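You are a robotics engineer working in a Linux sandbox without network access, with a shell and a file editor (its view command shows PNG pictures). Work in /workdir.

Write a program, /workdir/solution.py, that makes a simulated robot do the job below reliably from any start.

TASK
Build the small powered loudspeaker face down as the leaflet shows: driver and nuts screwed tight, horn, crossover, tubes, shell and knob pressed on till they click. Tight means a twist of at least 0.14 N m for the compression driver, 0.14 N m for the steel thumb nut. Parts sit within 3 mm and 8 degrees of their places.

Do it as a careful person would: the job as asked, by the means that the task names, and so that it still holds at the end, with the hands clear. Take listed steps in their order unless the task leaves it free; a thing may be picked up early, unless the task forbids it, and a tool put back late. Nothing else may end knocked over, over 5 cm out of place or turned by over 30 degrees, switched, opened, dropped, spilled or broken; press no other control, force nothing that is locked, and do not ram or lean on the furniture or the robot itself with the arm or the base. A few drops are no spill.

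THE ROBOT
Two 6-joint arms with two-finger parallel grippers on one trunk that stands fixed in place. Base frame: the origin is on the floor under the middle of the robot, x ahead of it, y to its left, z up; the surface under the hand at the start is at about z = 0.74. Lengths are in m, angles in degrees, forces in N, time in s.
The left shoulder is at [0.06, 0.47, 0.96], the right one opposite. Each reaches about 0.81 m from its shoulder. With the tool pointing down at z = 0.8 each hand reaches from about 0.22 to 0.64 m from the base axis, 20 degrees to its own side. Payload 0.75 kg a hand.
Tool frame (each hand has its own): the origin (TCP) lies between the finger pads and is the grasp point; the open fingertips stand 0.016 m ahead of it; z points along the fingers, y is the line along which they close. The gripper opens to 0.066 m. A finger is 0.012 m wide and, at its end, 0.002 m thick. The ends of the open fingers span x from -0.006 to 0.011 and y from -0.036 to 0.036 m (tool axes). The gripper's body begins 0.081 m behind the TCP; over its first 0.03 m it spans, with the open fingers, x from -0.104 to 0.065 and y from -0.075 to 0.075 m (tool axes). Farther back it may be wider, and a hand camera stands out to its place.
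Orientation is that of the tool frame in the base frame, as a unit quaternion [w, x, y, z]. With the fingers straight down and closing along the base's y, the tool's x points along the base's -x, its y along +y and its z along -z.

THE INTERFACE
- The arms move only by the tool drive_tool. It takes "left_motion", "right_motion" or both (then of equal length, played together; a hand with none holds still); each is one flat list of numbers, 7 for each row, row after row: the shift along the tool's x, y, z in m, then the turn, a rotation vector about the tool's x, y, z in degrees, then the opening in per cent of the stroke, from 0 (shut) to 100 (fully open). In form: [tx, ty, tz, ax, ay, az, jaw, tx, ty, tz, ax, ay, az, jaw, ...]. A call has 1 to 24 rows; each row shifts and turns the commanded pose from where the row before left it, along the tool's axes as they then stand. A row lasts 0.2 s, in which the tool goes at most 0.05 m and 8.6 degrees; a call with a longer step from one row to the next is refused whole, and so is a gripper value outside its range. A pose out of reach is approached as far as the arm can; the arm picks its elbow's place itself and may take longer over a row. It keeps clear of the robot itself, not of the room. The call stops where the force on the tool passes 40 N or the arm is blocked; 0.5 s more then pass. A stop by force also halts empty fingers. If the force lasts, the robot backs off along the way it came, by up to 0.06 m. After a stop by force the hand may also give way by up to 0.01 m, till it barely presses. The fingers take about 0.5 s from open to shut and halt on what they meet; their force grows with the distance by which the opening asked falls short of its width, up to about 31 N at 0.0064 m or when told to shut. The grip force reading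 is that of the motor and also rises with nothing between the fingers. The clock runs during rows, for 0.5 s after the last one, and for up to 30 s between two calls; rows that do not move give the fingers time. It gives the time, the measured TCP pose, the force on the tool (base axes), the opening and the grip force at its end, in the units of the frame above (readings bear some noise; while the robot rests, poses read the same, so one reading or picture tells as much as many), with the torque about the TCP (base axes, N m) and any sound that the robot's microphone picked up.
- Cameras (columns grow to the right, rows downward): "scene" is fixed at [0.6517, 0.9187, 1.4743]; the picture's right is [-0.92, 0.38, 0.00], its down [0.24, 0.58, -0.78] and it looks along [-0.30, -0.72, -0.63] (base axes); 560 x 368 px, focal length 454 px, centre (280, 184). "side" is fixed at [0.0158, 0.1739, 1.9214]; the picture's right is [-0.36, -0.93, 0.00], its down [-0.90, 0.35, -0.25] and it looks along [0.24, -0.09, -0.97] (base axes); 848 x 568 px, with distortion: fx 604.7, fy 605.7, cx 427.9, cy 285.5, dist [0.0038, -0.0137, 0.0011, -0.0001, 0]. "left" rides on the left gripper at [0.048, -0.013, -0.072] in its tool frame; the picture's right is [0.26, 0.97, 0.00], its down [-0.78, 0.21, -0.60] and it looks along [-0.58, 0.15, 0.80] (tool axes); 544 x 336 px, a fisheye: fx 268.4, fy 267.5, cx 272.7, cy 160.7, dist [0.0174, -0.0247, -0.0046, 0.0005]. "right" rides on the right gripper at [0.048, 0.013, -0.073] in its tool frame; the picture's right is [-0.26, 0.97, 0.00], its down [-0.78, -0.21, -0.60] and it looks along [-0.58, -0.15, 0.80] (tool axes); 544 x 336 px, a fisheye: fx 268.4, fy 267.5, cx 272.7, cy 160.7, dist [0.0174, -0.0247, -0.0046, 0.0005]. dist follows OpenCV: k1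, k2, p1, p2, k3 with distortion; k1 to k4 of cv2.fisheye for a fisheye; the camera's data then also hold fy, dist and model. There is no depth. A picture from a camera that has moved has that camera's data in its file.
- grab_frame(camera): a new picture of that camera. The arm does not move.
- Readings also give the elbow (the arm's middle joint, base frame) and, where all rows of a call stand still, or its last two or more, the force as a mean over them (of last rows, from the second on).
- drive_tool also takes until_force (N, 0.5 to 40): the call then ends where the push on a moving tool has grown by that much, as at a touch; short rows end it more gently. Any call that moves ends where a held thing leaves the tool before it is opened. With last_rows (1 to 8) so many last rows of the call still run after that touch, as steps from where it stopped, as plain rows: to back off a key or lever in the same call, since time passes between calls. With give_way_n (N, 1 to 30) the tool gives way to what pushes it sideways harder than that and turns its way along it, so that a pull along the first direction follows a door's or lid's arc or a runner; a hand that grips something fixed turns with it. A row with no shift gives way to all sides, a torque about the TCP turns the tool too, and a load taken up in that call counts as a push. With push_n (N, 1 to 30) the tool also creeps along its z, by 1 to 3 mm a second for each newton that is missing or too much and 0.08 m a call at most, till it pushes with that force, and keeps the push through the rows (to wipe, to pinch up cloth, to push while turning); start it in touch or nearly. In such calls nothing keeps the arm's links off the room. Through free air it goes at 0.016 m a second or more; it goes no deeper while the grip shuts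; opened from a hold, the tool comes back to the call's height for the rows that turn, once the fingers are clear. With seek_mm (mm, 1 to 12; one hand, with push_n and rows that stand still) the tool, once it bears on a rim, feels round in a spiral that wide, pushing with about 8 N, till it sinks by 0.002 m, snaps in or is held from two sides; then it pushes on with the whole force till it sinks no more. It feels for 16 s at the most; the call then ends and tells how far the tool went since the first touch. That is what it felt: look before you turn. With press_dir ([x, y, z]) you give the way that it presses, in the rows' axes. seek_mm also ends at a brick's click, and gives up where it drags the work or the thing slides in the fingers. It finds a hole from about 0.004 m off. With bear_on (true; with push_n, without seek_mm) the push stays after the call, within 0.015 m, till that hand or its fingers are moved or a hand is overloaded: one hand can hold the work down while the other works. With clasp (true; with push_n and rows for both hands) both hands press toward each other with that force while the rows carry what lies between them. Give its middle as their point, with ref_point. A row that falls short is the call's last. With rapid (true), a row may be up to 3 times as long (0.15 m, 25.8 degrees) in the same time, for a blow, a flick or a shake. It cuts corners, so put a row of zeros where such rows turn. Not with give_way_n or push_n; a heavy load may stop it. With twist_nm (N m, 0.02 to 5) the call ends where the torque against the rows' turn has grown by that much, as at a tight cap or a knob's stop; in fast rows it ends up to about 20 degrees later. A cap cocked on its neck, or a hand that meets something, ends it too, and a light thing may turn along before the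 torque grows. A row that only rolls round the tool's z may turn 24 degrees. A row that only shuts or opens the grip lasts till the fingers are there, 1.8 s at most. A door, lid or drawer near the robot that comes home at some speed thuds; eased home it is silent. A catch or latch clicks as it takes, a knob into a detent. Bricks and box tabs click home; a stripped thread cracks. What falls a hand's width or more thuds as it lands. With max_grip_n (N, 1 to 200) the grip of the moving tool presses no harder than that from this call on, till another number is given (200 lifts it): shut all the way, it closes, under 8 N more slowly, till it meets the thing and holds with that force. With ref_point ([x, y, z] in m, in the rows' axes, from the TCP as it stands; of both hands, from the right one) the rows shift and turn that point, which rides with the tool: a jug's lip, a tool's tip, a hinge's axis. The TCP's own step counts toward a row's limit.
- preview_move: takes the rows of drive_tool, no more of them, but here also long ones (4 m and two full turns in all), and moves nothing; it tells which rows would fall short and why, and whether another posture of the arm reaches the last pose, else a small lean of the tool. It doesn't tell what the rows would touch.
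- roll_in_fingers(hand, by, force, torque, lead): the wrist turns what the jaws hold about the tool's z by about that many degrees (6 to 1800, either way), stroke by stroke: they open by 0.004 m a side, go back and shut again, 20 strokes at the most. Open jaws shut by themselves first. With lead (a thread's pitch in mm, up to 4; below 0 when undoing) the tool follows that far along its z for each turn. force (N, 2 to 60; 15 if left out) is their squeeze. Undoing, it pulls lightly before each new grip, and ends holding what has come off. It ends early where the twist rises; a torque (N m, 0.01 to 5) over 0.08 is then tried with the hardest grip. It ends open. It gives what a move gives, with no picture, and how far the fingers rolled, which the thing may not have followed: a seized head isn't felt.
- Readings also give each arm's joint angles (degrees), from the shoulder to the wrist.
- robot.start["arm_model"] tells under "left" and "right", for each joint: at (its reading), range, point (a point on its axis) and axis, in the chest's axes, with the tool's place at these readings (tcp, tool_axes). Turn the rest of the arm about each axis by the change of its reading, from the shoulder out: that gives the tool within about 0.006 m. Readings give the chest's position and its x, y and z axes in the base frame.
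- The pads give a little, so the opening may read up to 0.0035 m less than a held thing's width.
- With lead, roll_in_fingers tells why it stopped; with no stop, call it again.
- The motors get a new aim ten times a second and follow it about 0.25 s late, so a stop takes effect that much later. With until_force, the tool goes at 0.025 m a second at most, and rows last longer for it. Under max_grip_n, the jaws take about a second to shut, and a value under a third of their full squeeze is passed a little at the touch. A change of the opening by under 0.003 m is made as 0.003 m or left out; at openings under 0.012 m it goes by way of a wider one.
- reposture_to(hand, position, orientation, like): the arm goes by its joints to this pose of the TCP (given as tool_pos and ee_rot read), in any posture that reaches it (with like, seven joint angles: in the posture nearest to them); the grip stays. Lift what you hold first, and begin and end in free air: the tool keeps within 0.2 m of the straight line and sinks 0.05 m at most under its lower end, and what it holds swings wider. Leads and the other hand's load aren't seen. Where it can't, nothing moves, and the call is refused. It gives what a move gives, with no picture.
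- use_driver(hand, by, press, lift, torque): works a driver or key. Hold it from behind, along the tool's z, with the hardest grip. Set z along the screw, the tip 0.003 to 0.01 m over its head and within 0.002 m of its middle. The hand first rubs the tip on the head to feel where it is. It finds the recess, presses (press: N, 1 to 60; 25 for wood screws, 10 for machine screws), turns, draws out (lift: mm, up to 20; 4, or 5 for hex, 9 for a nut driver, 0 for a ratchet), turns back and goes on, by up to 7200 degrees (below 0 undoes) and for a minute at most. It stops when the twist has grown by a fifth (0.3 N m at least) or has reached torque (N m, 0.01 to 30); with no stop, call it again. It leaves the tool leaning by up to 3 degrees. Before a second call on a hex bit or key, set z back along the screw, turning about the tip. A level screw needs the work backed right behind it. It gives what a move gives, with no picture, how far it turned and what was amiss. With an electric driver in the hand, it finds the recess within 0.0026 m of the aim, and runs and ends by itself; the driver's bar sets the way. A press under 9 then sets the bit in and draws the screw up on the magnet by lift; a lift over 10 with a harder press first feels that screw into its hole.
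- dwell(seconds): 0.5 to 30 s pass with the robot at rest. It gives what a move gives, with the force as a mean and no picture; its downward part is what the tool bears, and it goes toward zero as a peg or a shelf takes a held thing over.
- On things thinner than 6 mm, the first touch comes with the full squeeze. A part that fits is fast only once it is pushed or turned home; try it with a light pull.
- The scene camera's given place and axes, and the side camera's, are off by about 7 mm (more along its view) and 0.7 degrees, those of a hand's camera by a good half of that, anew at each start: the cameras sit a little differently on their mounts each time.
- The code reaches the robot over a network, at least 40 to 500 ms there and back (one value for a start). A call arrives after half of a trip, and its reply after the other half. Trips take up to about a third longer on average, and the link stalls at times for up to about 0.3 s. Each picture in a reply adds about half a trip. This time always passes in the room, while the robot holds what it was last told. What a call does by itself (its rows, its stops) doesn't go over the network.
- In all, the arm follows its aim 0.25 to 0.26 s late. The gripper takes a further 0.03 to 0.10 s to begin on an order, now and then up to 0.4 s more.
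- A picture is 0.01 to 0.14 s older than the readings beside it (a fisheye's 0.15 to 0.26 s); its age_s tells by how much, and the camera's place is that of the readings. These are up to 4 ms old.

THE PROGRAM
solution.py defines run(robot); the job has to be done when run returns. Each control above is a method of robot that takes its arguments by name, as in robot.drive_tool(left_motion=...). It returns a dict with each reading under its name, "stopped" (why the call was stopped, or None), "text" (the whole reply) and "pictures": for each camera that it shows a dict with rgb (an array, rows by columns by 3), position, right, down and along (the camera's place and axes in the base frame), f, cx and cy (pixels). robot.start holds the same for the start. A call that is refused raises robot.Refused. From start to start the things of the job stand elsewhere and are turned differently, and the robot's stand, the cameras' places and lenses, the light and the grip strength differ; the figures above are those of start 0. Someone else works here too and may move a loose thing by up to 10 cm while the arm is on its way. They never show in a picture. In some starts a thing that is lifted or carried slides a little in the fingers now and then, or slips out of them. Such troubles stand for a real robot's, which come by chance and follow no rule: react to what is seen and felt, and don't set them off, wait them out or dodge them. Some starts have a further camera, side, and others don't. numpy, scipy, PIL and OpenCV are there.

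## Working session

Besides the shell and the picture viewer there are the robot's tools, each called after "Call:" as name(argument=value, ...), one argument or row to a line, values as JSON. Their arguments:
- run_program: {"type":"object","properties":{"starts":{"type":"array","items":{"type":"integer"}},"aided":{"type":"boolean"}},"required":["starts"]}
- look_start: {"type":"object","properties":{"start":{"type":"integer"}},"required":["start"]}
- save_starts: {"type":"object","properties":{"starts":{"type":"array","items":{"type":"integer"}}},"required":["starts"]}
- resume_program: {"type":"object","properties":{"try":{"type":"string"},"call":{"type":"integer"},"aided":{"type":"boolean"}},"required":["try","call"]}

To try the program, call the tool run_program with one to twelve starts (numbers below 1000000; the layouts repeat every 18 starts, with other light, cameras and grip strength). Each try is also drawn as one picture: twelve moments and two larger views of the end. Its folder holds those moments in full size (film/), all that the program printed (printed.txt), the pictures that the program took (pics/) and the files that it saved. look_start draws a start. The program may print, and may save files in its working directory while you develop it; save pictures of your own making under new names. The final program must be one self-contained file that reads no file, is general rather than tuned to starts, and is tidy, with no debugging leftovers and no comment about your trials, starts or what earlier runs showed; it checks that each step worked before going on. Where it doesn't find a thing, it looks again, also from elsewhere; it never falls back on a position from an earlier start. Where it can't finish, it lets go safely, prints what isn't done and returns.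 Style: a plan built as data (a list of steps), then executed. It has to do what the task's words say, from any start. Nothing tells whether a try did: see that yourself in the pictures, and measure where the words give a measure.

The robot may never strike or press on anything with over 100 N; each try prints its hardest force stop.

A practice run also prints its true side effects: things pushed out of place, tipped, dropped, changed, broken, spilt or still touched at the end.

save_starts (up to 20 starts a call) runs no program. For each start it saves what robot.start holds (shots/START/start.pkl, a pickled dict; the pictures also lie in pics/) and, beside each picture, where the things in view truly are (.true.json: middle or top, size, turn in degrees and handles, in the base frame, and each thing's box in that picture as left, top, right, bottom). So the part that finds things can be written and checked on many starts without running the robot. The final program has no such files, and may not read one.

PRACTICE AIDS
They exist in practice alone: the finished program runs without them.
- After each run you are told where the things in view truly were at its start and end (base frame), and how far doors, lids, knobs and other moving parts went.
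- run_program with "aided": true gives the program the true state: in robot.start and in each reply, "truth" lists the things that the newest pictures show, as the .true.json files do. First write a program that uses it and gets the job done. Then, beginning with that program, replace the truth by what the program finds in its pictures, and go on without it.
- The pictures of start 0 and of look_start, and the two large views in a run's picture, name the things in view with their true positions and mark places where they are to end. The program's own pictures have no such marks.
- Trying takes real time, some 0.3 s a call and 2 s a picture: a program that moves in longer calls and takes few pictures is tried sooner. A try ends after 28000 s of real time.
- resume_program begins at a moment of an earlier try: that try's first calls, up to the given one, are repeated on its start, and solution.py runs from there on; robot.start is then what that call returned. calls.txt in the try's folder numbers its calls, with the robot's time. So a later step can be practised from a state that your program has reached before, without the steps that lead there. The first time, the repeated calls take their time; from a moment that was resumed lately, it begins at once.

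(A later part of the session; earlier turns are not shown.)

```bash
cd /workdir; cat src/g_arm.py src/h_eyes.py src/i_room.py src/k_plan.py
```

```text
# ---------------------------------------------------------------- arms

STROKE = 0.066
SOFTNESS = np.radians([0.17, 0.168, 0.168, 0.6, 0.6, 0.0])
FRICTION = np.radians([0.24, 0.09, 0.06, 0.12, 0.05, 0.2])
LOAD_FRICTION = np.radians([0.0, 0.088, 0.1, 0.1, 0.1, 0.0])
SLACK = np.radians([0.07, 0.07, 0.07, 0.15, 0.15, 0.25])
MOST_ROWS = 24


class Trouble(Exception):
    """A step did not go as it should."""


class Arm:
    """One arm: where it truly is by its readings and their estimated errors, and how to get it somewhere."""

    def __init__(self, robot, belief, hand):
        start = robot.start
        self.robot, self.belief, self.hand = robot, belief, hand
        self.kinematics = Kinematics(start["arm_model"][hand], np.array(start["chest position"]))
        self.mount = inverse(tool_of(start, hand)) @ Picture(start["pictures"][hand]).read
        self.offsets = belief.add(np.radians([0.9, 0.9, 1.2, 2.5, 2.2, 3.2]))
        self.sag = belief.add(np.radians([0.03, 0.06]))
        self.stand = belief.add(spread_of(2.0, (0.25, 0.25, 0.01)))
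        self.reach = belief.add(np.array([0.3, 0.3, 1.5]) * MM)
        self.slack = belief.add(SLACK)
        self.seat = belief.add(spread_of(3.0, 0.3))
        self.held, self.load, self.jaw = None, 0.0, 100.0
        self.q = self.kinematics.solve(tool_of(start, hand))
        self.way = np.zeros(6)
        self.note(start)

    def note(self, reply):
        q = self.kinematics.solve(tool_of(reply, self.hand))
        moved = np.degrees(np.abs(q - self.q)).max()
        keep = np.exp(-moved / 12) * (0.85 if moved > 0.15 else 1.0)
        self.belief.loosen(self.slack, SLACK * np.sqrt(1 - keep ** 2), keep)
        self.q, self.opening, self.reply = q, reply[self.hand + "_grip_width"], reply
        self.torque = self.kinematics.weight(q, self.load)

    def slots(self):
        return [*self.offsets, *self.sag, *self.stand, *self.reach, *self.slack]

    def frames(self, values, torque):
        """Joint errors, and the errors before the shoulder and after the last joint."""
        errors = values[self.offsets] + values[self.slack]
        errors[1:3] += values[self.sag] * torque[1:3]
        shoulder = self.kinematics.shoulder
        return errors, pose(shoulder) @ nudge(values[self.stand]) @ pose(-shoulder), pose(values[self.reach])

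    def pose(self, values=None, q=None):
        errors, before, after = self.frames(self.belief.mean if values is None else values, self.torque)
        return before @ self.kinematics.forward((self.q if q is None else q) + errors) @ after

    def camera_seat(self, values=None):
        step = (self.belief.mean if values is None else values)[self.seat]
        return pose(step[:3]) @ self.mount @ pose(rotation=turn(step[3:]))

    def camera(self, values=None):
        return self.pose(values) @ self.camera_seat(values)

    def joints_for(self, tool):
        """What the joints read when the tool is truly there."""
        torque = self.kinematics.weight(self.kinematics.solve(tool), self.load)
        errors, before, after = self.frames(self.belief.mean, torque)
        return self.kinematics.solve(inverse(before) @ tool @ inverse(after)) - errors

    def lead(self, q, way):
        """How far the command is ahead of joints that move this way."""
        torque = self.kinematics.weight(q, self.load)
        return way * (FRICTION + LOAD_FRICTION * np.abs(torque)) - SOFTNESS * torque

    def call(self, control, **arguments):
        reply = getattr(self.robot, control)(**arguments)
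        self.note(reply)
        return reply

    def drive(self, rows, **options):
        return self.call("drive_tool", **{self.hand + "_motion": [float(v) for row in rows for v in row]}, **options)

    def follow(self, path, rest=0, **options):
        """Leads the joint readings along a path, with the command ahead by the joints' sag and friction."""
        rows, way, last = [], np.zeros(6), self.q
        command = self.kinematics.forward(self.q + self.lead(self.q, self.way))
        for q in path:
            going = np.abs(q - last) > np.radians(0.06)
            way, last = np.where(going, np.sign(q - last), way), np.where(going, q, last)
            step = inverse(command) @ self.kinematics.forward(q + self.lead(q, way))
            rows += split_step(step, self.jaw)
            command = command @ step
        rows += [[0] * 6 + [self.jaw]] * rest
        self.way = way
        for first in range(0, len(rows), MOST_ROWS):
            reply = self.drive(rows[first:first + MOST_ROWS], **options)
            if reply["stopped"]:
                break
        return reply

    def path_to(self, tool, start, stride, degrees=7.0):
        """Joint path on which the wrist goes straight and the tool turns about the vertical as far as it can."""
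        kinematics, goal = self.kinematics, self.joints_for(tool)
        a, b = kinematics.forward(start), kinematics.forward(goal)
        change = b[:3, :3] @ a[:3, :3].T
        tilt = rotvec(about("z", -yaw_of(change)) @ change)
        wrists = [p[:3, 3] - kinematics.hand * p[:3, 2] for p in (a, b)]
        rolled = np.degrees(goal[0] - start[0] - goal[5] + start[5] - goal[3] * np.cos(goal[4])
                            + start[3] * np.cos(start[4]))
        yaw = rolled + wrap(yaw_of(change) - rolled)
        count = int(np.ceil(1.25 * max(norm(b[:3, 3] - a[:3, 3]) / stride,
                                       np.hypot(yaw, np.degrees(norm(tilt))) / degrees, 0.1)))
        path = []
        for share in np.arange(1, count + 1) / count:
            share = 0.5 * share + 0.25 * (1 - np.cos(np.pi * share))
            rotation = about("z", share * yaw) @ turn(share * tilt) @ a[:3, :3]
            wrist = wrists[0] + share * (wrists[1] - wrists[0])
            q = kinematics.solve(pose(wrist + kinematics.hand * rotation[:, 2], rotation))
            expected = start[5] + share * (goal[5] - start[5])
            q[5] = expected + np.radians(wrap(np.degrees(q[5] - expected)))
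            path.append(q)
        return path

    def move(self, *tools, stride=0.04, rest=0, **options):
        path = [self.q]
        for tool in tools:
            path += self.path_to(tool, path[-1], stride)
        return self.follow(path[1:], rest, **options)

    def miss(self, tool):
        """Distance and angle from the tool to a pose."""
        step = step_of(inverse(self.pose()) @ tool)
        return norm(step[:3]), float(np.degrees(norm(step[3:])))

    def settle(self, tool, within=0.8 * MM, tries=3):
        for _ in range(tries):
            distance, angle = self.miss(tool)
            if distance < within and angle < 0.7:
                break
            self.move(tool, stride=0.01, rest=1)

    def aim_jaws(self, opening):
        self.jaw = float(np.clip(100 * opening / STROKE, 0, 100))

    def still(self, rows, **options):
        return self.drive([[0] * 6 + [self.jaw]] * rows, **options)

    def grip(self, opening, force=200):
        self.aim_jaws(opening)
        return self.still(1, max_grip_n=force)

    def roll(self, degrees, pace, **options):
        """Turns the last joint alone, by pace degrees a row; gives the reply and how far it went."""
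        count, before = min(int(abs(degrees) / pace) + 1, MOST_ROWS), self.q[5]
        reply = self.drive([[0] * 5 + [np.clip(degrees / count, -pace, pace), self.jaw]] * count, **options)
        return reply, float(np.degrees(self.q[5] - before))

    def press(self, force, rows=4, **options):
        """Creeps straight down till the tool pushes with this force."""
        here, lower = (self.kinematics.forward(self.joints_for(lifted(self.pose(), -depth))) for depth in (0, 0.01))
        down = unit((inverse(here) @ lower)[:3, 3])
        return self.still(rows, push_n=force, press_dir=down.tolist(), **options)


def split_step(step, jaw):
    """Rows short enough for the robot that make up a step of the tool."""
    spin = rotvec(step[:3, :3])
    count = int(max(norm(step[:3, 3]) / 0.049, np.degrees(norm(spin)) / 8.5)) + 1
    return [[*(turn(-spin * i / count) @ step[:3, 3] / count), *np.degrees(spin / count), jaw] for i in range(count)]
# ---------------------------------------------------------------- looking

POOR_MATCH, GOOD_MATCH = 0.33, 0.5


class Eyes:
    """Takes pictures with the hand cameras and fits the belief to them."""

    def __init__(self, robot, belief, things):
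        self.robot, self.belief, self.things = robot, belief, things

    def grab(self, arm):
        return Picture(self.robot.grab_frame(camera=arm.hand)["pictures"][arm.hand])

    @staticmethod
    def fingers(arm, values=None):
        tool = inverse(arm.camera_seat(values))
        apart = pose((0, arm.opening / 2, 0))
        return [(FINGER, tool @ apart), (FINGER, tool @ MIRROR @ apart)]

    def in_view(self, arm, picture):
        camera = inverse(arm.camera())
        return [t for t in self.things if picture.sees(picture.project(apply(camera @ t.pose(), t.shape.corners))).any()]

    def fitter(self, arm, picture, group, others=(), looser=np.zeros(6)):
        """A fit of a group of things, or of the fingers if it is empty, and the values that it works on."""
        slot = np.unique([*arm.seat, *(i for thing in group for i in (*thing.slots(), *arm.slots()))])
        cov = self.belief.cov[np.ix_(slot, slot)]
        if group:
            own = np.searchsorted(slot, group[0].root().slot)
            cov[own, own] += looser ** 2
        camera = inverse(arm.camera())
        hiding = [(t.shape, camera @ t.pose()) for t in others] + (self.fingers(arm) if group else [])

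        def scene_of(step):
            values = self.belief.mean.copy()
            values[slot] += step
            view = inverse(arm.camera(values))
            bodies = [(t.shape, view @ t.pose(values)) for t in group] or self.fingers(arm, values)
            return [(picture, bodies, hiding, "table")]

        return slot, Fit(scene_of, cov)

    def find_seat(self, arm, picture):
        """Finds from the fingers how the camera sits on the hand."""
        slot, fit = self.fitter(arm, picture, [])
        results = []
        for offset in np.vstack([np.zeros(3), 4 * MM * np.eye(3), -4 * MM * np.eye(3)]):
            fit.x = np.linalg.solve(fit.root, np.r_[offset, 0, 0, 0])
            results.append((fit.refine((20, 10, 4, 2)).support(), fit.values, fit.cov))
        self.belief.revise(slot, *max(results, key=lambda result: result[0])[1:])

    def match(self, arm, picture, group, others, insist):
        """Fits a rigid group of things; if told to insist, also further off than they were thought to be."""
        slot, fit = self.fitter(arm, picture, group, others)
        if not fit.settle():
            return {}
        if insist and fit.support() < GOOD_MATCH and fit.weight() > 15:
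            root = group[0].root()
            looser = spread_of(4, 8) if root.parent else spread_of((9, 9, 0), (0, 0, 5))
            _, wider = self.fitter(arm, picture, group, others, looser)
            if wider.settle() and wider.support() > max(POOR_MATCH, fit.support()) + 0.1:
                self.belief.loosen(root.slot, looser)
                fit = wider
        if fit.support() > POOR_MATCH:
            self.belief.revise(slot, fit.values, fit.cov)
        return {thing: edges for thing, edges in zip(group, fit.edges) if edges.weight.sum() > 5}

    def absorb(self, arm, picture):
        """Fits the belief to a picture; gives the edges of each thing that it should show."""
        things, eye, groups, seen = self.in_view(arm, picture), arm.camera()[:3, 3], {}, {}
        for thing in things:
            groups.setdefault(thing.root(), []).append(thing)
        distance = {root: np.linalg.norm(apply(root.pose(), root.shape.corners) - eye, axis=1).min() for root in groups}
        size = {root: norm(np.ptp(root.shape.corners, axis=0)) / distance[root] for root in groups}
        for rank, root in enumerate(sorted(groups, key=lambda root: (root is not arm.held, -size[root]))):
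            if rank < 2 or distance[root] < 0.3 or rank < 6 and distance[root] < 0.45:
                root.may_slide(0.1, 0.05)
                others = [thing for thing in things if thing.root() is not root]
                seen.update(self.match(arm, picture, groups[root], others, distance[root] < 0.25))
        return seen

    def look(self, arm):
        return self.absorb(arm, self.grab(arm))
# ---------------------------------------------------------------- room

CELL = 2 * MM
CORNER, CELLS = np.array([-0.1, -0.9]), (560, 900)
STAND_FRONT, STAND_TOP = 0.18, 0.833
HAND_BODY = Shape().box("finger", -19.5, 0, 169, 150, -140, -81).cone("finger", 0, 0, 45, -240, -140)
HAND_CAMERA = Shape().box("finger", 0, 0, 30, 30, -30, 1)


def cells_of(points):
    index = np.rint((points[..., :2] - CORNER) / CELL).astype(int)
    return np.clip(index[..., 0], 0, CELLS[0] - 1), np.clip(index[..., 1], 0, CELLS[1] - 1)


def disc(radius):
    return cv2.getStructuringElement(cv2.MORPH_ELLIPSE, (2 * round(radius / CELL) + 1,) * 2)


def hand_cloud(arm, opening):
    """Points on the hand in the tool frame."""
    finger = FINGER.skin(4 * MM) + (0, opening / 2, 0)
    body = HAND_BODY.skin(10 * MM)
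    body = body[(body[:, 2] > -0.082) | (np.hypot(body[:, 0], body[:, 1]) > 0.04)]
    return np.vstack([finger, finger * (1, -1, 1), body, apply(arm.mount, HAND_CAMERA.skin(6 * MM))])


class Relief:
    """Heights of things over the table, seen from above."""

    def __init__(self, bodies, ground=None):
        self.heights = np.full(CELLS, TABLE, np.float32) if ground is None else ground.copy()
        for shape, place in bodies:
            points = apply(place, shape.skin(1.9 * MM))
            np.maximum.at(self.heights, cells_of(points), points[:, 2].astype(np.float32))
        self.grown = {}

    def clearance(self, places, cloud, margin):
        """Least height of a cloud of points, at each of the places, over all within the margin beside it."""
        if margin not in self.grown:
            self.grown[margin] = cv2.dilate(self.heights, disc(margin))
        places = np.reshape(places, (-1, 4, 4))
        result = np.zeros(len(places))
        for first in range(0, len(places), 64):
            points = apply_all(places[first:first + 64], cloud)
            result[first:first + 64] = (points[..., 2] - self.grown[margin][cells_of(points)]).min(1)
        return result

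    def crowding(self, places, cloud):
        """A cost for coming near things; infinite for touching them."""
        places = np.reshape(places, (-1, 4, 4))
        cost, near = np.zeros(len(places)), np.arange(len(places))
        for margin, price in ((12 * MM, 1.0), (8 * MM, 3.0), (4 * MM, np.inf)):
            near = near[self.clearance(places[near], cloud, margin) < 2.5 * MM]
            cost[near] = price
        return cost


class Room:
    """Where the table top is, and how high all is that is no part of the job."""

    def __init__(self, things):
        self.things = things
        self.top = np.zeros(CELLS, bool)
        self.ground = np.full(CELLS, TABLE, np.float32)
        self.ground[:round((STAND_FRONT - CORNER[0]) / CELL)] = STAND_TOP

    def relief(self, but=None, ghosts=()):
        """The relief without one thing, and with bodies that are yet to come."""
        return Relief([*((t.shape, t.pose()) for t in self.things if but not in (t, t.root())), *ghosts], self.ground)

    def free(self, relief):
        """Distance of each cell from all that is not bare table."""
        bare = self.top & (cv2.dilate(relief.heights, disc(CELL)) < TABLE + MM)
        return cv2.distanceTransform(bare.astype(np.uint8), cv2.DIST_L2, 5) * CELL
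# ---------------------------------------------------------------- the plan

@dataclass(frozen=True)
class Step:
    """A part goes to a site on another part, in mm; it first meets that part when it is rise above the site."""
    name: str
    kind: str
    base: str
    site: tuple
    rise: float
    push: float = 0.0
    twist: float = 0.0
    thread: float = 0.0

    def local(self):
        return pose(np.array(self.site) * MM)

    def nominal(self):
        """The site in the baffle's frame."""
        below = [step for step in PLAN if step.kind == self.base]
        return below[0].nominal() @ self.local() if below else self.local()


PLAN = [
    Step("woofer", "woofer", "baffle", (-68, 0, 20), 18),
    Step("first woofer nut", "nut", "baffle", (-118, -50, 23.5), 15, twist=0.14, thread=5.5),
    Step("second woofer nut", "nut", "baffle", (-18, 50, 23.5), 15, twist=0.14, thread=5.5),
    Step("crossover", "crossover", "baffle", (24, 0, 24.5), 8, push=25),
    Step("horn", "horn", "baffle", (88, 0, 19), 7, push=25),
    Step("compression driver", "driver", "horn", (0, 0, 36), 9, twist=0.14, thread=5),
    Step("first port tube", "tube", "baffle", (100, 64, 19), 7, push=25),
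    Step("second port tube", "tube", "baffle", (100, -64, 19), 7, push=25),
    Step("rear shell", "shell", "baffle", (0, 0, 19), 7, push=28),
    Step("amplifier plate", "amplifier", "shell", (0, 0, 80.3), 18),
    Step("first plate nut", "nut", "shell", (-77, 0, 95.3), 15, twist=0.14, thread=5.5),
    Step("second plate nut", "nut", "shell", (77, 0, 95.3), 15, twist=0.14, thread=5.5),
    Step("volume knob", "knob", "amplifier", (37.5, 26.7, 16), 8, push=20),
]
```

```bash
cd /workdir; cat src/j_planner.py src/l_worker.py
```

```text
# ---------------------------------------------------------------- planning

ROUND = 24
STEEPEST = 51
STOPOVER = 4.0
TURNING_SPARE = 8 * MM
HAND_CORNERS = np.array([(-104, 0, -81), (60, 0, -63), (75, 0, -83), (-1.6, 0, 11), (8.5, 0, 11)]) * MM


@dataclass(frozen=True)
class Handling:
    """How a part is held, in kg, mm and degrees: at which points, how far down the fingers, and from where."""
    mass: float
    width: float
    points: tuple
    depth: float
    turns: int
    azimuths: tuple = (0,)
    tilt: int = 48
    slants: tuple = (0,)
    length: float = 0.0

    def opening(self, spare=18 * MM):
        return min(self.width * MM + spare, STROKE)

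    @cached_property
    def grips(self):
        """Tool poses in the part's frame, apart from its symmetries."""
        return np.array([pose(np.array(point) * MM, about("z", azimuth) @ about("x", slant) @ about("y", tilt) @ DOWN)
                         @ pose((-2.5 * MM, 0, -(self.depth + 0.3 * abs(slant)) * MM))
                         for slant in self.slants for point in self.points for azimuth in self.azimuths
                         for tilt in range(-self.tilt, self.tilt + 1, 8)])

    @cached_property
    def symmetries(self):
        ends = [np.eye(4)] + [pose((0, 0, self.length * MM), about("y", 180))] * (self.length > 0)
        return np.array([end @ flat_pose(0, 0, 0, 360 * i / self.turns) for end in ends for i in range(self.turns)])


HANDLING = {
    "woofer": Handling(0.55, 54, ((0, 0, 45),), 6, 4, tuple(range(0, 90, 15))),
    "nut": Handling(0.03, 21, ((0, 0, 17),), 9, ROUND, tilt=136),
    "crossover": Handling(0.05, 25, ((0, 0, 14),), 9, 2, (45, 60, 75, 90, 105, 120, 135)),
    "horn": Handling(0.06, 30, ((0, 0, 30),), 9, 2, tuple(range(0, 180, 15))),
    "driver": Handling(0.2, 52, ((0, 0, 17),), 8, ROUND),
    "tube": Handling(0.01, 26, ((0, 0, 40),), 9, ROUND, tilt=104, length=55),
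    "shell": Handling(0.4, 45, ((5, 72, 84), (5, -72, 84)), 4, 1, (0, 180)),
    "amplifier": Handling(0.25, 44, ((-18, 0, 26),), 9, 1, (90, 270), slants=(0, -7, 7, -14, 14)),
    "knob": Handling(0.01, 22, ((0, 0, 11),), 10, ROUND, tilt=136),
    "baffle": Handling(0.0, 5, tuple((x, y, 24) for x in (-20, 10) for y in (-86.7, 86.7)), 13.5, 1, (0, 180)),
}


@dataclass
class Leg:
    """One carry: the arm takes the thing with the tool at grip, in the thing's frame, and brings it to goal."""
    arm: Arm
    thing: Thing
    grip: np.ndarray
    goal: np.ndarray
    cost: float
    last: bool = True


def level(place):
    """A round thing's pose, turned about its axis so that y is level if it lies."""
    if abs(place[2, 2]) > 0.7:
        return place
    return place @ flat_pose(0, 0, 0, np.degrees(np.arctan2(place[2, 1], place[2, 0])))


def upright_grip(thing, yaw):
    handling = HANDLING[thing.kind]
    point = apply(thing.pose(), np.array(handling.points[0]) * MM)
    return backed(pose(point, about("z", yaw) @ DOWN), handling.depth * MM)


def outline_of(thing):
    """Points round the thing as it is seen from above when it stands, in its own frame."""
    hull = np.pad(cv2.convexHull(thing.shape.corners[:, :2].astype(np.float32))[:, 0], ((0, 0), (0, 1)))
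    if abs(thing.pose()[2, 2]) < 0.7:
        return thing.shape.corners
    return np.vstack([along_line(a, b, 0.015)[:, :3] for a, b in zip(hull, np.roll(hull, 1, 0))] + [hull])


def slid(place, shifts):
    """A pose after each of some shifts in x, y and degrees about its own upright."""
    places = np.tile(place, (len(shifts), 1, 1))
    places[:, :3, :3] = Rotation.from_euler("z", shifts[:, 2:], degrees=True).as_matrix() @ place[:3, :3]
    places[:, :2, 3] += shifts[:, :2]
    return places


def gap_to(thing, places, points):
    """Least level distance of some points from an oblong thing at each of the places."""
    local = (points[:, :2] - places[:, None, :2, 3]) @ places[:, :2, :2]
    return np.linalg.norm(np.maximum(np.abs(local) - thing.shape.corners[:, :2].max(0), 0), axis=-1).min(1)


class Planner:
    """Chooses arms, grips and places on the table."""

    def __init__(self, arms, room):
        self.arms, self.room, self.chance = arms, room, np.random.default_rng(0)

    @staticmethod
    def strain(arm, tools, rise=0.0):
        """Cost of working at tool poses, with room to go up from them; with a rise, of joining parts there."""
        upward, cost = tools[..., 2, :3], np.full(tools.shape[:-2], np.inf)
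        able = (upward[..., 2] < -np.cos(np.radians(STEEPEST))) & (np.abs(upward[..., 1]) < (0.05 if rise else 0.25))
        able &= (upward @ HAND_CORNERS.T).min(-1) + tools[..., 2, 3] > TABLE + 6 * MM
        tools, upward = tools[able], upward[able]
        cost[able] = np.maximum(arm.kinematics.strain(tools), arm.kinematics.strain(lifted(tools, rise + 0.015)))
        cost[able] += 25 * np.abs(upward[:, 1]) + 4 * (rise > 0) * upward[:, 0] ** 2
        return cost

    def holds(self, arm, kind, places, rise=0.0):
        """Least cost of each grip on a part at each of the places, whatever is around."""
        handling = HANDLING[kind]
        return np.vstack([self.strain(arm, (some[:, None] @ handling.symmetries)[:, :, None] @ handling.grips, rise).min(1)
                          for some in np.array_split(places, len(places) // 100 + 1)])

    def choices(self, arm, kind, place, relief, wanted=True, rise=0.0):
        """For each wanted grip, the least cost of it on a part at a place, and the symmetric place that gives it."""
        handling = HANDLING[kind]
        places = place @ handling.symmetries
        tools = places[:, None] @ handling.grips
        cost = np.where(wanted, self.strain(arm, tools, rise), np.inf)
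        able, cloud = np.isfinite(cost), hand_cloud(arm, handling.opening())
        cost[able] += np.max([relief.crowding(backed(tools[able], back), cloud) for back in (0, 0.02, 0.05)], 0)
        return cost.min(0), places[cost.argmin(0)]

    def takes(self, thing, relief):
        """For each arm the cost of each grip on the thing where it is, and that grip in the thing's frame."""
        handling, own, result = HANDLING[thing.kind], Relief([(thing.shape, thing.pose())]), {}
        for arm in self.arms:
            cost, places = self.choices(arm, thing.kind, level(thing.pose()), relief)
            tools = places @ handling.grips
            cost[own.clearance(tools, hand_cloud(arm, handling.opening()), 2 * MM) < 0.4 * MM] = np.inf
            result[arm] = cost, inverse(thing.pose()) @ tools
        return result

    def legs(self, thing, takes, goal, relief, rise=0.0):
        """The best carry to a goal for each arm that has one."""
        for arm, (cost, held) in takes.items():
            more, places = self.choices(arm, thing.kind, goal, relief, np.isfinite(cost), rise)
            i = np.argmin(cost + more)
            if np.isfinite(more[i]):
                yield Leg(arm, thing, held[i], places[i] @ HANDLING[thing.kind].grips[i] @ inverse(held[i]), cost[i] + more[i])

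    def spots(self, thing, relief):
        """Some poses in which the thing may rest on the table, with a cost for being cramped or far."""
        handling, free = HANDLING[thing.kind], self.room.free(relief)
        grid = np.array(list(itertools.product(np.arange(0.22, 0.7, 0.015), np.arange(-0.63, 0.64, 0.015))))
        grid = grid[free[cells_of(grid)] > 0.03]
        rests = [flat_pose(0, 0, 0, yaw) for yaw in np.arange(0, 360 / handling.turns, 15)]
        if abs(thing.pose()[2, 2]) < 0.7 or thing.pose()[2, 2] < 0 == handling.length:
            lying = pose((-handling.points[0][2] * MM, 0, handling.width * MM / 2), about("y", 90))
            rests = 6 * rests + [flat_pose(0, 0, 0, yaw) @ lying for yaw in range(0, 360, 20)]
        pairs = self.chance.permutation(len(grid) * len(rests))[:12000]
        places = np.array(rests)[pairs % len(rests)]
        places[:, :3, 3] += np.c_[grid[pairs // len(rests)], np.full(len(pairs), TABLE)]
        outline = thing.shape.corners if handling.turns == ROUND else outline_of(thing)
        room = free[cells_of(apply_all(places, np.vstack([outline, outline / 2])))].min(1)
        places, room = places[room > 0.015][:900], room[room > 0.015][:900]
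        far = np.linalg.norm(places[:, :2, 3] - thing.pose()[:2, 3], axis=1)
        return places, (np.maximum(0.04 - room, 0) / 0.015) ** 2 + 2 * far

    def route(self, thing, goal, rise, ghosts=()):
        """The first carry on the best way to a goal, which may lead over places on the table.

        With ghosts the thing is only put aside for now, where it can be taken when these bodies have come.
        """
        kind, relief, aside = thing.kind, self.room.relief(thing), bool(ghosts)
        takes = self.takes(thing, relief)
        found = [] if aside else list(self.legs(thing, takes, goal, relief, rise))
        if min((leg.cost for leg in found), default=np.inf) > 7:
            then = self.room.relief(thing, ghosts) if aside else relief
            places, price = self.spots(thing, then)
            holds = {arm: self.holds(arm, kind, places) for arm in self.arms}
            onward = {arm: self.holds(arm, kind, goal[None], rise)[0] if aside
                      else self.choices(arm, kind, goal, relief, rise=rise)[0] for arm in self.arms}
            for _ in range(3):
                later = np.min([(holds[arm] + onward[arm]).min(1) for arm in self.arms], 0) + price + STOPOVER
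                onward = {arm: np.vstack([onward[arm], holds[arm] + later[:, None]]).min(0) for arm in self.arms}
            total = np.min([(holds[arm] + takes[arm][0]).min(1) for arm in self.arms], 0)
            total += np.minimum(later, price + 60 if aside else np.inf)
            for i in np.argsort(total)[:60]:
                if total[i] >= min((leg.cost - 1 for leg in found), default=np.inf):
                    break
                for leg in self.legs(thing, takes, places[i], relief):
                    rest = min((self.choices(arm, kind, places[i], then)[0] + onward[arm]).min() for arm in self.arms)
                    leg.cost, leg.last = leg.cost + min(rest, 60) + price[i] + STOPOVER, False
                    found.append(leg)
        return min(found, key=lambda leg: leg.cost, default=None)

    def share_out(self, steps, baffle, ghosts=()):
        """For each step the loose thing that suits it, and the cost of bringing it there in one carry."""
        result = {}
        for kind in {step.kind for step in steps}:
            wanted = [step for step in steps if step.kind == kind]
            loose = [thing for thing in self.room.things if thing.kind == kind and not thing.parent]
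            if len(loose) < len(wanted):
                raise Trouble(f"a {kind} is missing")
            takes = [self.takes(thing, self.room.relief(thing, ghosts)) for thing in loose]
            gives = [{arm: self.holds(arm, kind, (baffle @ step.nominal())[None], step.rise * MM)[0] for arm in self.arms}
                     for step in wanted]
            cost = np.array([[min(min((take[arm][0] + give[arm]).min() for arm in self.arms), 20) for take in takes]
                             for give in gives])
            result.update({wanted[i]: (loose[j], cost[i, j]) for i, j in zip(*linear_sum_assignment(cost))})
        return result

    def upright(self, points):
        """Least cost of a tool that points straight down at each point, with room above it."""
        tools = np.tile(pose(rotation=DOWN), (len(points), 1, 1))
        tools[:, :3, 3] = points + 0.02 * UP
        stretch = np.min([arm.kinematics.stretch(tools) for arm in self.arms], 0)
        return np.where(stretch < REACH - 4 * MM, (np.maximum(stretch - 0.565, 0) / 0.015) ** 2, np.inf)

    def effort(self, places, steps):
        """How awkward the steps are with the baffle at each of some places."""
        cost = np.zeros(len(places))
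        for step in sorted(steps, key=lambda step: not step.twist):
            able = np.flatnonzero(np.isfinite(cost))
            sites = places[able] @ step.nominal()
            if step.twist:
                cost[able] += 0.6 * self.upright(sites[:, :3, 3] + 0.025 * UP)
            elif HANDLING[step.kind].mass > 0.1:
                thing = next(t for t in self.room.things if t.kind == step.kind)
                arm = min(self.arms, key=lambda a: a.kinematics.stretch(thing.pose()))
                cost[able] += 0.6 * self.holds(arm, step.kind, sites, step.rise * MM).min(1)
        return cost

    def station(self, baffle, steps):
        """The best place for the baffle from which the steps can be done, and the things in its way."""
        here, outline = baffle.pose(), outline_of(baffle)
        shifts = np.array(list(itertools.product(np.arange(-0.264, 0.1, 0.012), np.arange(-0.195, 0.2, 0.015),
                                                 np.arange(-40, 41, 10))))
        places = slid(here, shifts)
        inside = cv2.distanceTransform(self.room.top.astype(np.uint8), cv2.DIST_L2, 5) * CELL
        core = inside[cells_of(apply_all(places, outline * (0.85, 0.72, 0)))].min(1)
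        able = (core > 0) & (self.room.ground[cells_of(apply_all(places, outline * (1.2, 1.25, 0)))].max(1) < TABLE + MM)
        cost = 8 * np.hypot(*shifts[:, :2].T) + np.abs(shifts[:, 2]) / 30 + np.maximum(0.035 - core, 0) / 0.012
        cost[able] += self.effort(places[able], steps)
        able &= np.isfinite(cost)
        if not able.any():
            return self.station(baffle, steps[:-1]) if len(steps) > 1 else (None, [])
        shifts, places, cost, blocked = shifts[able], places[able], cost[able], {}
        for thing in [t for t in self.room.things if t.root() is not baffle]:
            points = apply(thing.pose(), outline_of(thing))
            gaps = [gap_to(baffle, slid(here, share * shifts), points) for share in (0, 0.3, 0.65, 1)]
            blocked[thing] = np.min(gaps[1:], 0) < np.minimum(0.012, gaps[0] - 3 * MM)
            size = norm(np.ptp(thing.shape.corners, axis=0))
            cost += np.where(blocked[thing], 0.5 + 20 * size, np.maximum(0.3 * size - 0.05 - gaps[-1], 0) / 0.015)
        best = np.argmin(cost)
        return places[best], [thing for thing in blocked if blocked[thing][best]]

    def viewpoint(self, arm, point, distance, unlike=()):
        """A tool pose from which the camera sees a point from about this distance, and not along the given lines."""
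        seat = arm.camera_seat()
        sight = seat[:3, :3] @ unit((0, -0.22, 1))
        turns = [about("z", azimuth) @ about("y", tilt) @ DOWN for azimuth in range(0, 360, 15) for tilt in range(-40, 41, 10)]
        tools = np.array([pose(point - r @ (seat[:3, 3] + distance * sight), r) for r in turns])
        lines = tools[:, :3, :3] @ sight
        cost = arm.kinematics.strain(tools) + 8 * (lines[:, 2] + 1)
        cost += np.degrees(np.abs(arm.kinematics.solve(tools) - arm.q)).max(1) / 60
        for line in unlike:
            cost += 6 * np.exp(-np.square(np.linalg.norm(lines - line, axis=1) / 0.4))
        able = np.flatnonzero(np.isfinite(cost))
        cost[able[self.room.relief().clearance(tools[able], hand_cloud(arm, STROKE), 20 * MM) < 0.02]] = np.inf
        return tools[np.argmin(cost)], cost.min()

    def stroke(self, thing):
        """The arm that can roll furthest round an upright thing, the yaw at which it begins, and how far it gets."""
        handling, relief, best = HANDLING[thing.kind], self.room.relief(but=thing), (None, 0.0, 0.0)
        yaws = np.arange(0, 360, 10.0)
        tools = np.array([upright_grip(thing, yaw) for yaw in yaws])
        for arm in self.arms:
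            order = np.argsort(arm.kinematics.solve(tools)[:, 5])
            free = np.isfinite(arm.kinematics.strain(lifted(tools, 0.012)))
            free &= np.isfinite(relief.crowding(tools, hand_cloud(arm, handling.opening(TURNING_SPARE))))
            for is_free, run in itertools.groupby(order, key=lambda i: free[i]):
                run = list(run)
                span = 10.0 * (len(run) - 1) - arm.kinematics.stretch(tools[0])
                if is_free and span > best[2]:
                    best = arm, yaws[run[0]], span
        return best
# ---------------------------------------------------------------- working

ON_TABLE = spread_of((2, 2, 0.2), (0.1, 0.1, 2))
SWEPT = Shape().box("wood", 0, 0, 300, 220, 0, 5)
SEATED = spread_of((0.3, 0.3, 0.3), (0.2, 0.2, 0.3))


def ghosts_of(steps, baffle):
    return [(SHAPES[step.kind], baffle @ step.nominal()) for step in steps]


class Worker:
    """Carries out the steps with both arms."""

    def __init__(self, robot):
        self.belief, self.things, self.fitted = Belief(), [], {}
        self.arms = [Arm(robot, self.belief, hand) for hand in ("left", "right")]
        self.eyes, self.room = Eyes(robot, self.belief, self.things), Room(self.things)
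        self.planner = Planner(self.arms, self.room)

    def part(self, kind):
        return next(thing for thing in self.things if thing.kind == kind)

    # ---- getting about

    def park(self, arm):
        side = np.sign(arm.kinematics.shoulder[1])
        home = pose(arm.kinematics.shoulder + (0.27, -0.03 * side, 0.05), DOWN)
        if arm.miss(home)[0] > 0.06:
            self.fly(arm, home)

    def travel(self, arm, tool):
        for other in self.arms:
            if other is not arm:
                self.park(other)
        self.fly(arm, tool)

    def fly(self, arm, tool):
        """Goes up, over and down to a pose, as low as the things on the way allow."""
        cloud, relief = hand_cloud(arm, max(arm.opening, arm.jaw / 100 * STROKE)), self.room.relief(arm.held)
        if arm.held:
            cloud = np.vstack([cloud, apply(arm.held.local(), arm.held.shape.skin(10 * MM))])
        ends = arm.pose(), tool
        for height in min(end[2, 3] for end in ends) + np.arange(0, 0.36, 0.015):
            above = [arm.kinematics.within(lifted(end, max(height - end[2, 3], 0))) for end in ends]
            start = arm.joints_for(above[0])
            way = [arm.pose(q=q) for q in (start, *arm.path_to(above[1], start, 0.02))]
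            if relief.clearance(way, cloud, 20 * MM).min() > 18 * MM:
                corners = [corner for corner, end in zip(above, ends) if corner[2, 3] > end[2, 3] + 2 * MM]
                return self.go(arm, *corners, tool)
        raise Trouble("there is no free way for the hand")

    def go(self, arm, *tools, stride=0.04):
        reply = arm.move(*tools, stride=stride, rest=1)
        if reply["stopped"]:
            raise Trouble(f"the arm was stopped: {reply['stopped']}")

    def look(self, arm):
        return self.eyes.look(arm)

    def view(self, point, distance, arms=None, unlike=()):
        """Looks at a point with the arm that is best placed for it; gives the line of sight."""
        options = [(*self.planner.viewpoint(arm, point, distance, unlike), arm) for arm in arms or self.arms]
        tool, cost, arm = min(options, key=lambda option: option[1])
        if np.isfinite(cost):
            arm.aim_jaws(STROKE)
            self.travel(arm, tool)
            self.look(arm)
        return unit(point - arm.camera()[:3, 3])

    # ---- taking and leaving

    def reach_for(self, arm, grip_of, opening):
        """Brings the open fingers round a thing, looking on the way."""
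        arm.aim_jaws(opening)
        self.travel(arm, backed(grip_of(), 0.07))
        self.look(arm)
        self.go(arm, backed(grip_of(), 0.03), stride=0.02)
        self.look(arm)
        self.go(arm, backed(grip_of(), 0.012), grip_of(), stride=0.012)
        arm.settle(grip_of(), 1.5 * MM, 2)

    def take(self, leg):
        arm, thing, handling = leg.arm, leg.thing, HANDLING[leg.thing.kind]
        self.reach_for(arm, lambda: thing.pose() @ leg.grip, handling.opening())
        arm.grip(0)
        if abs(arm.opening - handling.width * MM) > 6 * MM:
            raise Trouble(f"the fingers did not close on the {thing.kind}")
        pad = np.array([2.5, 0, handling.depth]) * MM
        anchor = inverse(leg.grip)
        anchor[:3, 3] += (apply(inverse(arm.pose()) @ thing.pose() @ leg.grip, pad) - pad) * (1, 0, 1)
        thing.put(arm, anchor, spread_of((1, 0.5, 1), (1.2, 1.5, 1.2)), pad)
        arm.held, arm.load = thing, handling.mass

    def lift(self, arm):
        self.go(arm, arm.kinematics.within(lifted(arm.pose(), 0.03)), stride=0.015)
        self.look(arm)

    def hover(self, arm, goal, height):
        return lifted(goal, height) @ inverse(arm.held.local())

    def let_go(self, arm, parent, anchor, spread):
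        thing, arm.held, arm.load = arm.held, None, 0.0
        thing.put(parent, anchor, spread)
        arm.grip(HANDLING[thing.kind].opening(12 * MM))

    def withdraw(self, arm):
        self.go(arm, arm.kinematics.within(backed(arm.pose(), 0.045)), stride=0.015)
        return self.look(arm)

    def lay(self, arm, goal):
        self.travel(arm, self.hover(arm, goal, 0.03))
        self.look(arm)
        self.go(arm, self.hover(arm, goal, 4 * MM), stride=0.012)
        arm.press(2)
        place = arm.held.pose()
        self.let_go(arm, None, pose((*place[:2, 3], goal[2, 3]), goal[:3, :3]), ON_TABLE)
        self.withdraw(arm)

    def carry(self, leg):
        self.take(leg)
        self.lift(leg.arm)
        if not leg.last:
            self.lay(leg.arm, leg.goal)

    # ---- the baffle's place

    def put_aside(self, thing, step, baffle, ghosts):
        leg = self.planner.route(thing, baffle @ step.nominal(), step.rise * MM, ghosts)
        if leg is None:
            raise Trouble(f"there is no place to put the {thing.kind} aside")
        self.carry(leg)

    def restation(self, steps):
        """Slides the baffle to where the arms can do all that is left, after clearing its way."""
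        baffle = self.part("baffle")
        goal, in_way = self.planner.station(baffle, steps)
        if goal is None:
            raise Trouble("there is no place for the baffle within reach")
        shift = np.r_[(goal - baffle.pose())[:2, 3], wrap(yaw_of(goal) - yaw_of(baffle.pose()))]
        swept = [(SWEPT, place) for place in slid(baffle.pose(), np.outer(np.linspace(0, 1, 5), shift))]
        uses = {thing: step for step, (thing, _) in self.planner.share_out(steps, goal).items()}
        for thing in sorted(in_way, key=lambda t: norm(np.ptp(t.shape.corners, axis=0))):
            self.put_aside(thing, uses[thing], goal, swept + ghosts_of(steps[:steps.index(uses[thing])], goal))
        self.drag(baffle, goal)

    def make_ready(self, steps):
        """Moves those later parts that could not be brought any more once this step is done."""
        baffle = self.part("baffle").pose()
        ghosts, later = ghosts_of(steps[:1], baffle), [step for step in steps[1:] if HANDLING[step.kind].mass < 0.1]
        for step, (thing, cost) in self.planner.share_out(later, baffle, ghosts).items():
            if cost > 10:
                self.put_aside(thing, step, baffle, ghosts)

    def drag(self, baffle, goal):
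        relief = self.room.relief(baffle)
        legs = self.planner.legs(baffle, self.planner.takes(baffle, relief), goal, relief)
        leg = min(legs, key=lambda option: option.cost, default=None)
        if leg is None:
            raise Trouble("the baffle is out of reach")
        arm = leg.arm
        self.take(leg)
        self.go(arm, goal @ leg.grip, stride=0.008)
        place = baffle.pose()
        self.let_go(arm, None, flat_pose(*place[:2, 3], TABLE, yaw_of(place)), spread_of((6, 6, 0.2), (0.1, 0.1, 4)))
        self.withdraw(arm)

    # ---- joining

    def align(self, arm, goal_of, rise):
        """Brings the held part just over its site."""
        self.travel(arm, self.hover(arm, goal_of(), rise + 0.03))
        self.look(arm)
        for attempt in range(3):
            self.go(arm, self.hover(arm, goal_of(), rise + 0.012), stride=0.012)
            self.look(arm)
            self.go(arm, self.hover(arm, goal_of(), rise + 0.003), stride=0.006)
            self.look(arm)
            if norm((arm.held.pose() - goal_of())[:2, 3]) < (1.3 + 0.5 * attempt) * MM:
                break

    def seat(self, arm, step, site):
        base, thing = self.part(step.base), arm.held
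        self.align(arm, lambda: base.pose() @ site, step.rise * MM)
        arm.press(step.push or 6, 3, seek_mm=4)
        base.root().may_slide(2.5, 1)
        thing.loosen(1, 1.5)
        self.look(arm)
        self.let_go(arm, base, lifted(site, step.thread * MM), spread_of((1, 1, 2), (1.5, 1.5, 1)))
        self.withdraw(arm)

    def screw(self, step, thing):
        arm, yaw, span = self.planner.stroke(thing)
        if span < 50:
            raise Trouble(f"the hand has no room to turn the {thing.kind}")
        opening = HANDLING[thing.kind].opening(TURNING_SPARE)
        self.reach_for(arm, lambda: upright_grip(thing, yaw), opening)
        for _ in range(int(10 * 360 / span)):
            arm.grip(0, 12)
            reply, rolled = arm.roll(span, 20, twist_nm=0.1)
            thing.anchor = lifted(thing.anchor, -rolled / 360 * MM)
            if reply["stopped"]:
                break
            arm.grip(opening)
            arm.roll(-rolled, 23)
            thing.root().may_slide(1, 0.5)
            thing.loosen((0, 0, 0.5), 0)
            self.look(arm)
            arm.settle(upright_grip(thing, yaw), MM, 2)
        return arm

    def fit(self, steps):
        step, base = steps[0], self.part(steps[0].base)
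        if step.kind == "shell":
            self.make_ready(steps)
        thing, _ = self.planner.share_out([s for s in steps if s.kind == step.kind], self.part("baffle").pose())[step]
        for _ in range(4):
            leg = self.planner.route(thing, base.pose() @ step.local(), step.rise * MM)
            if leg is None:
                raise Trouble(f"there is no way to bring the {step.kind}")
            site = inverse(base.pose()) @ leg.goal
            self.carry(leg)
            if leg.last:
                self.seat(leg.arm, step, site)
                self.fitted[step] = thing
                return thing
```

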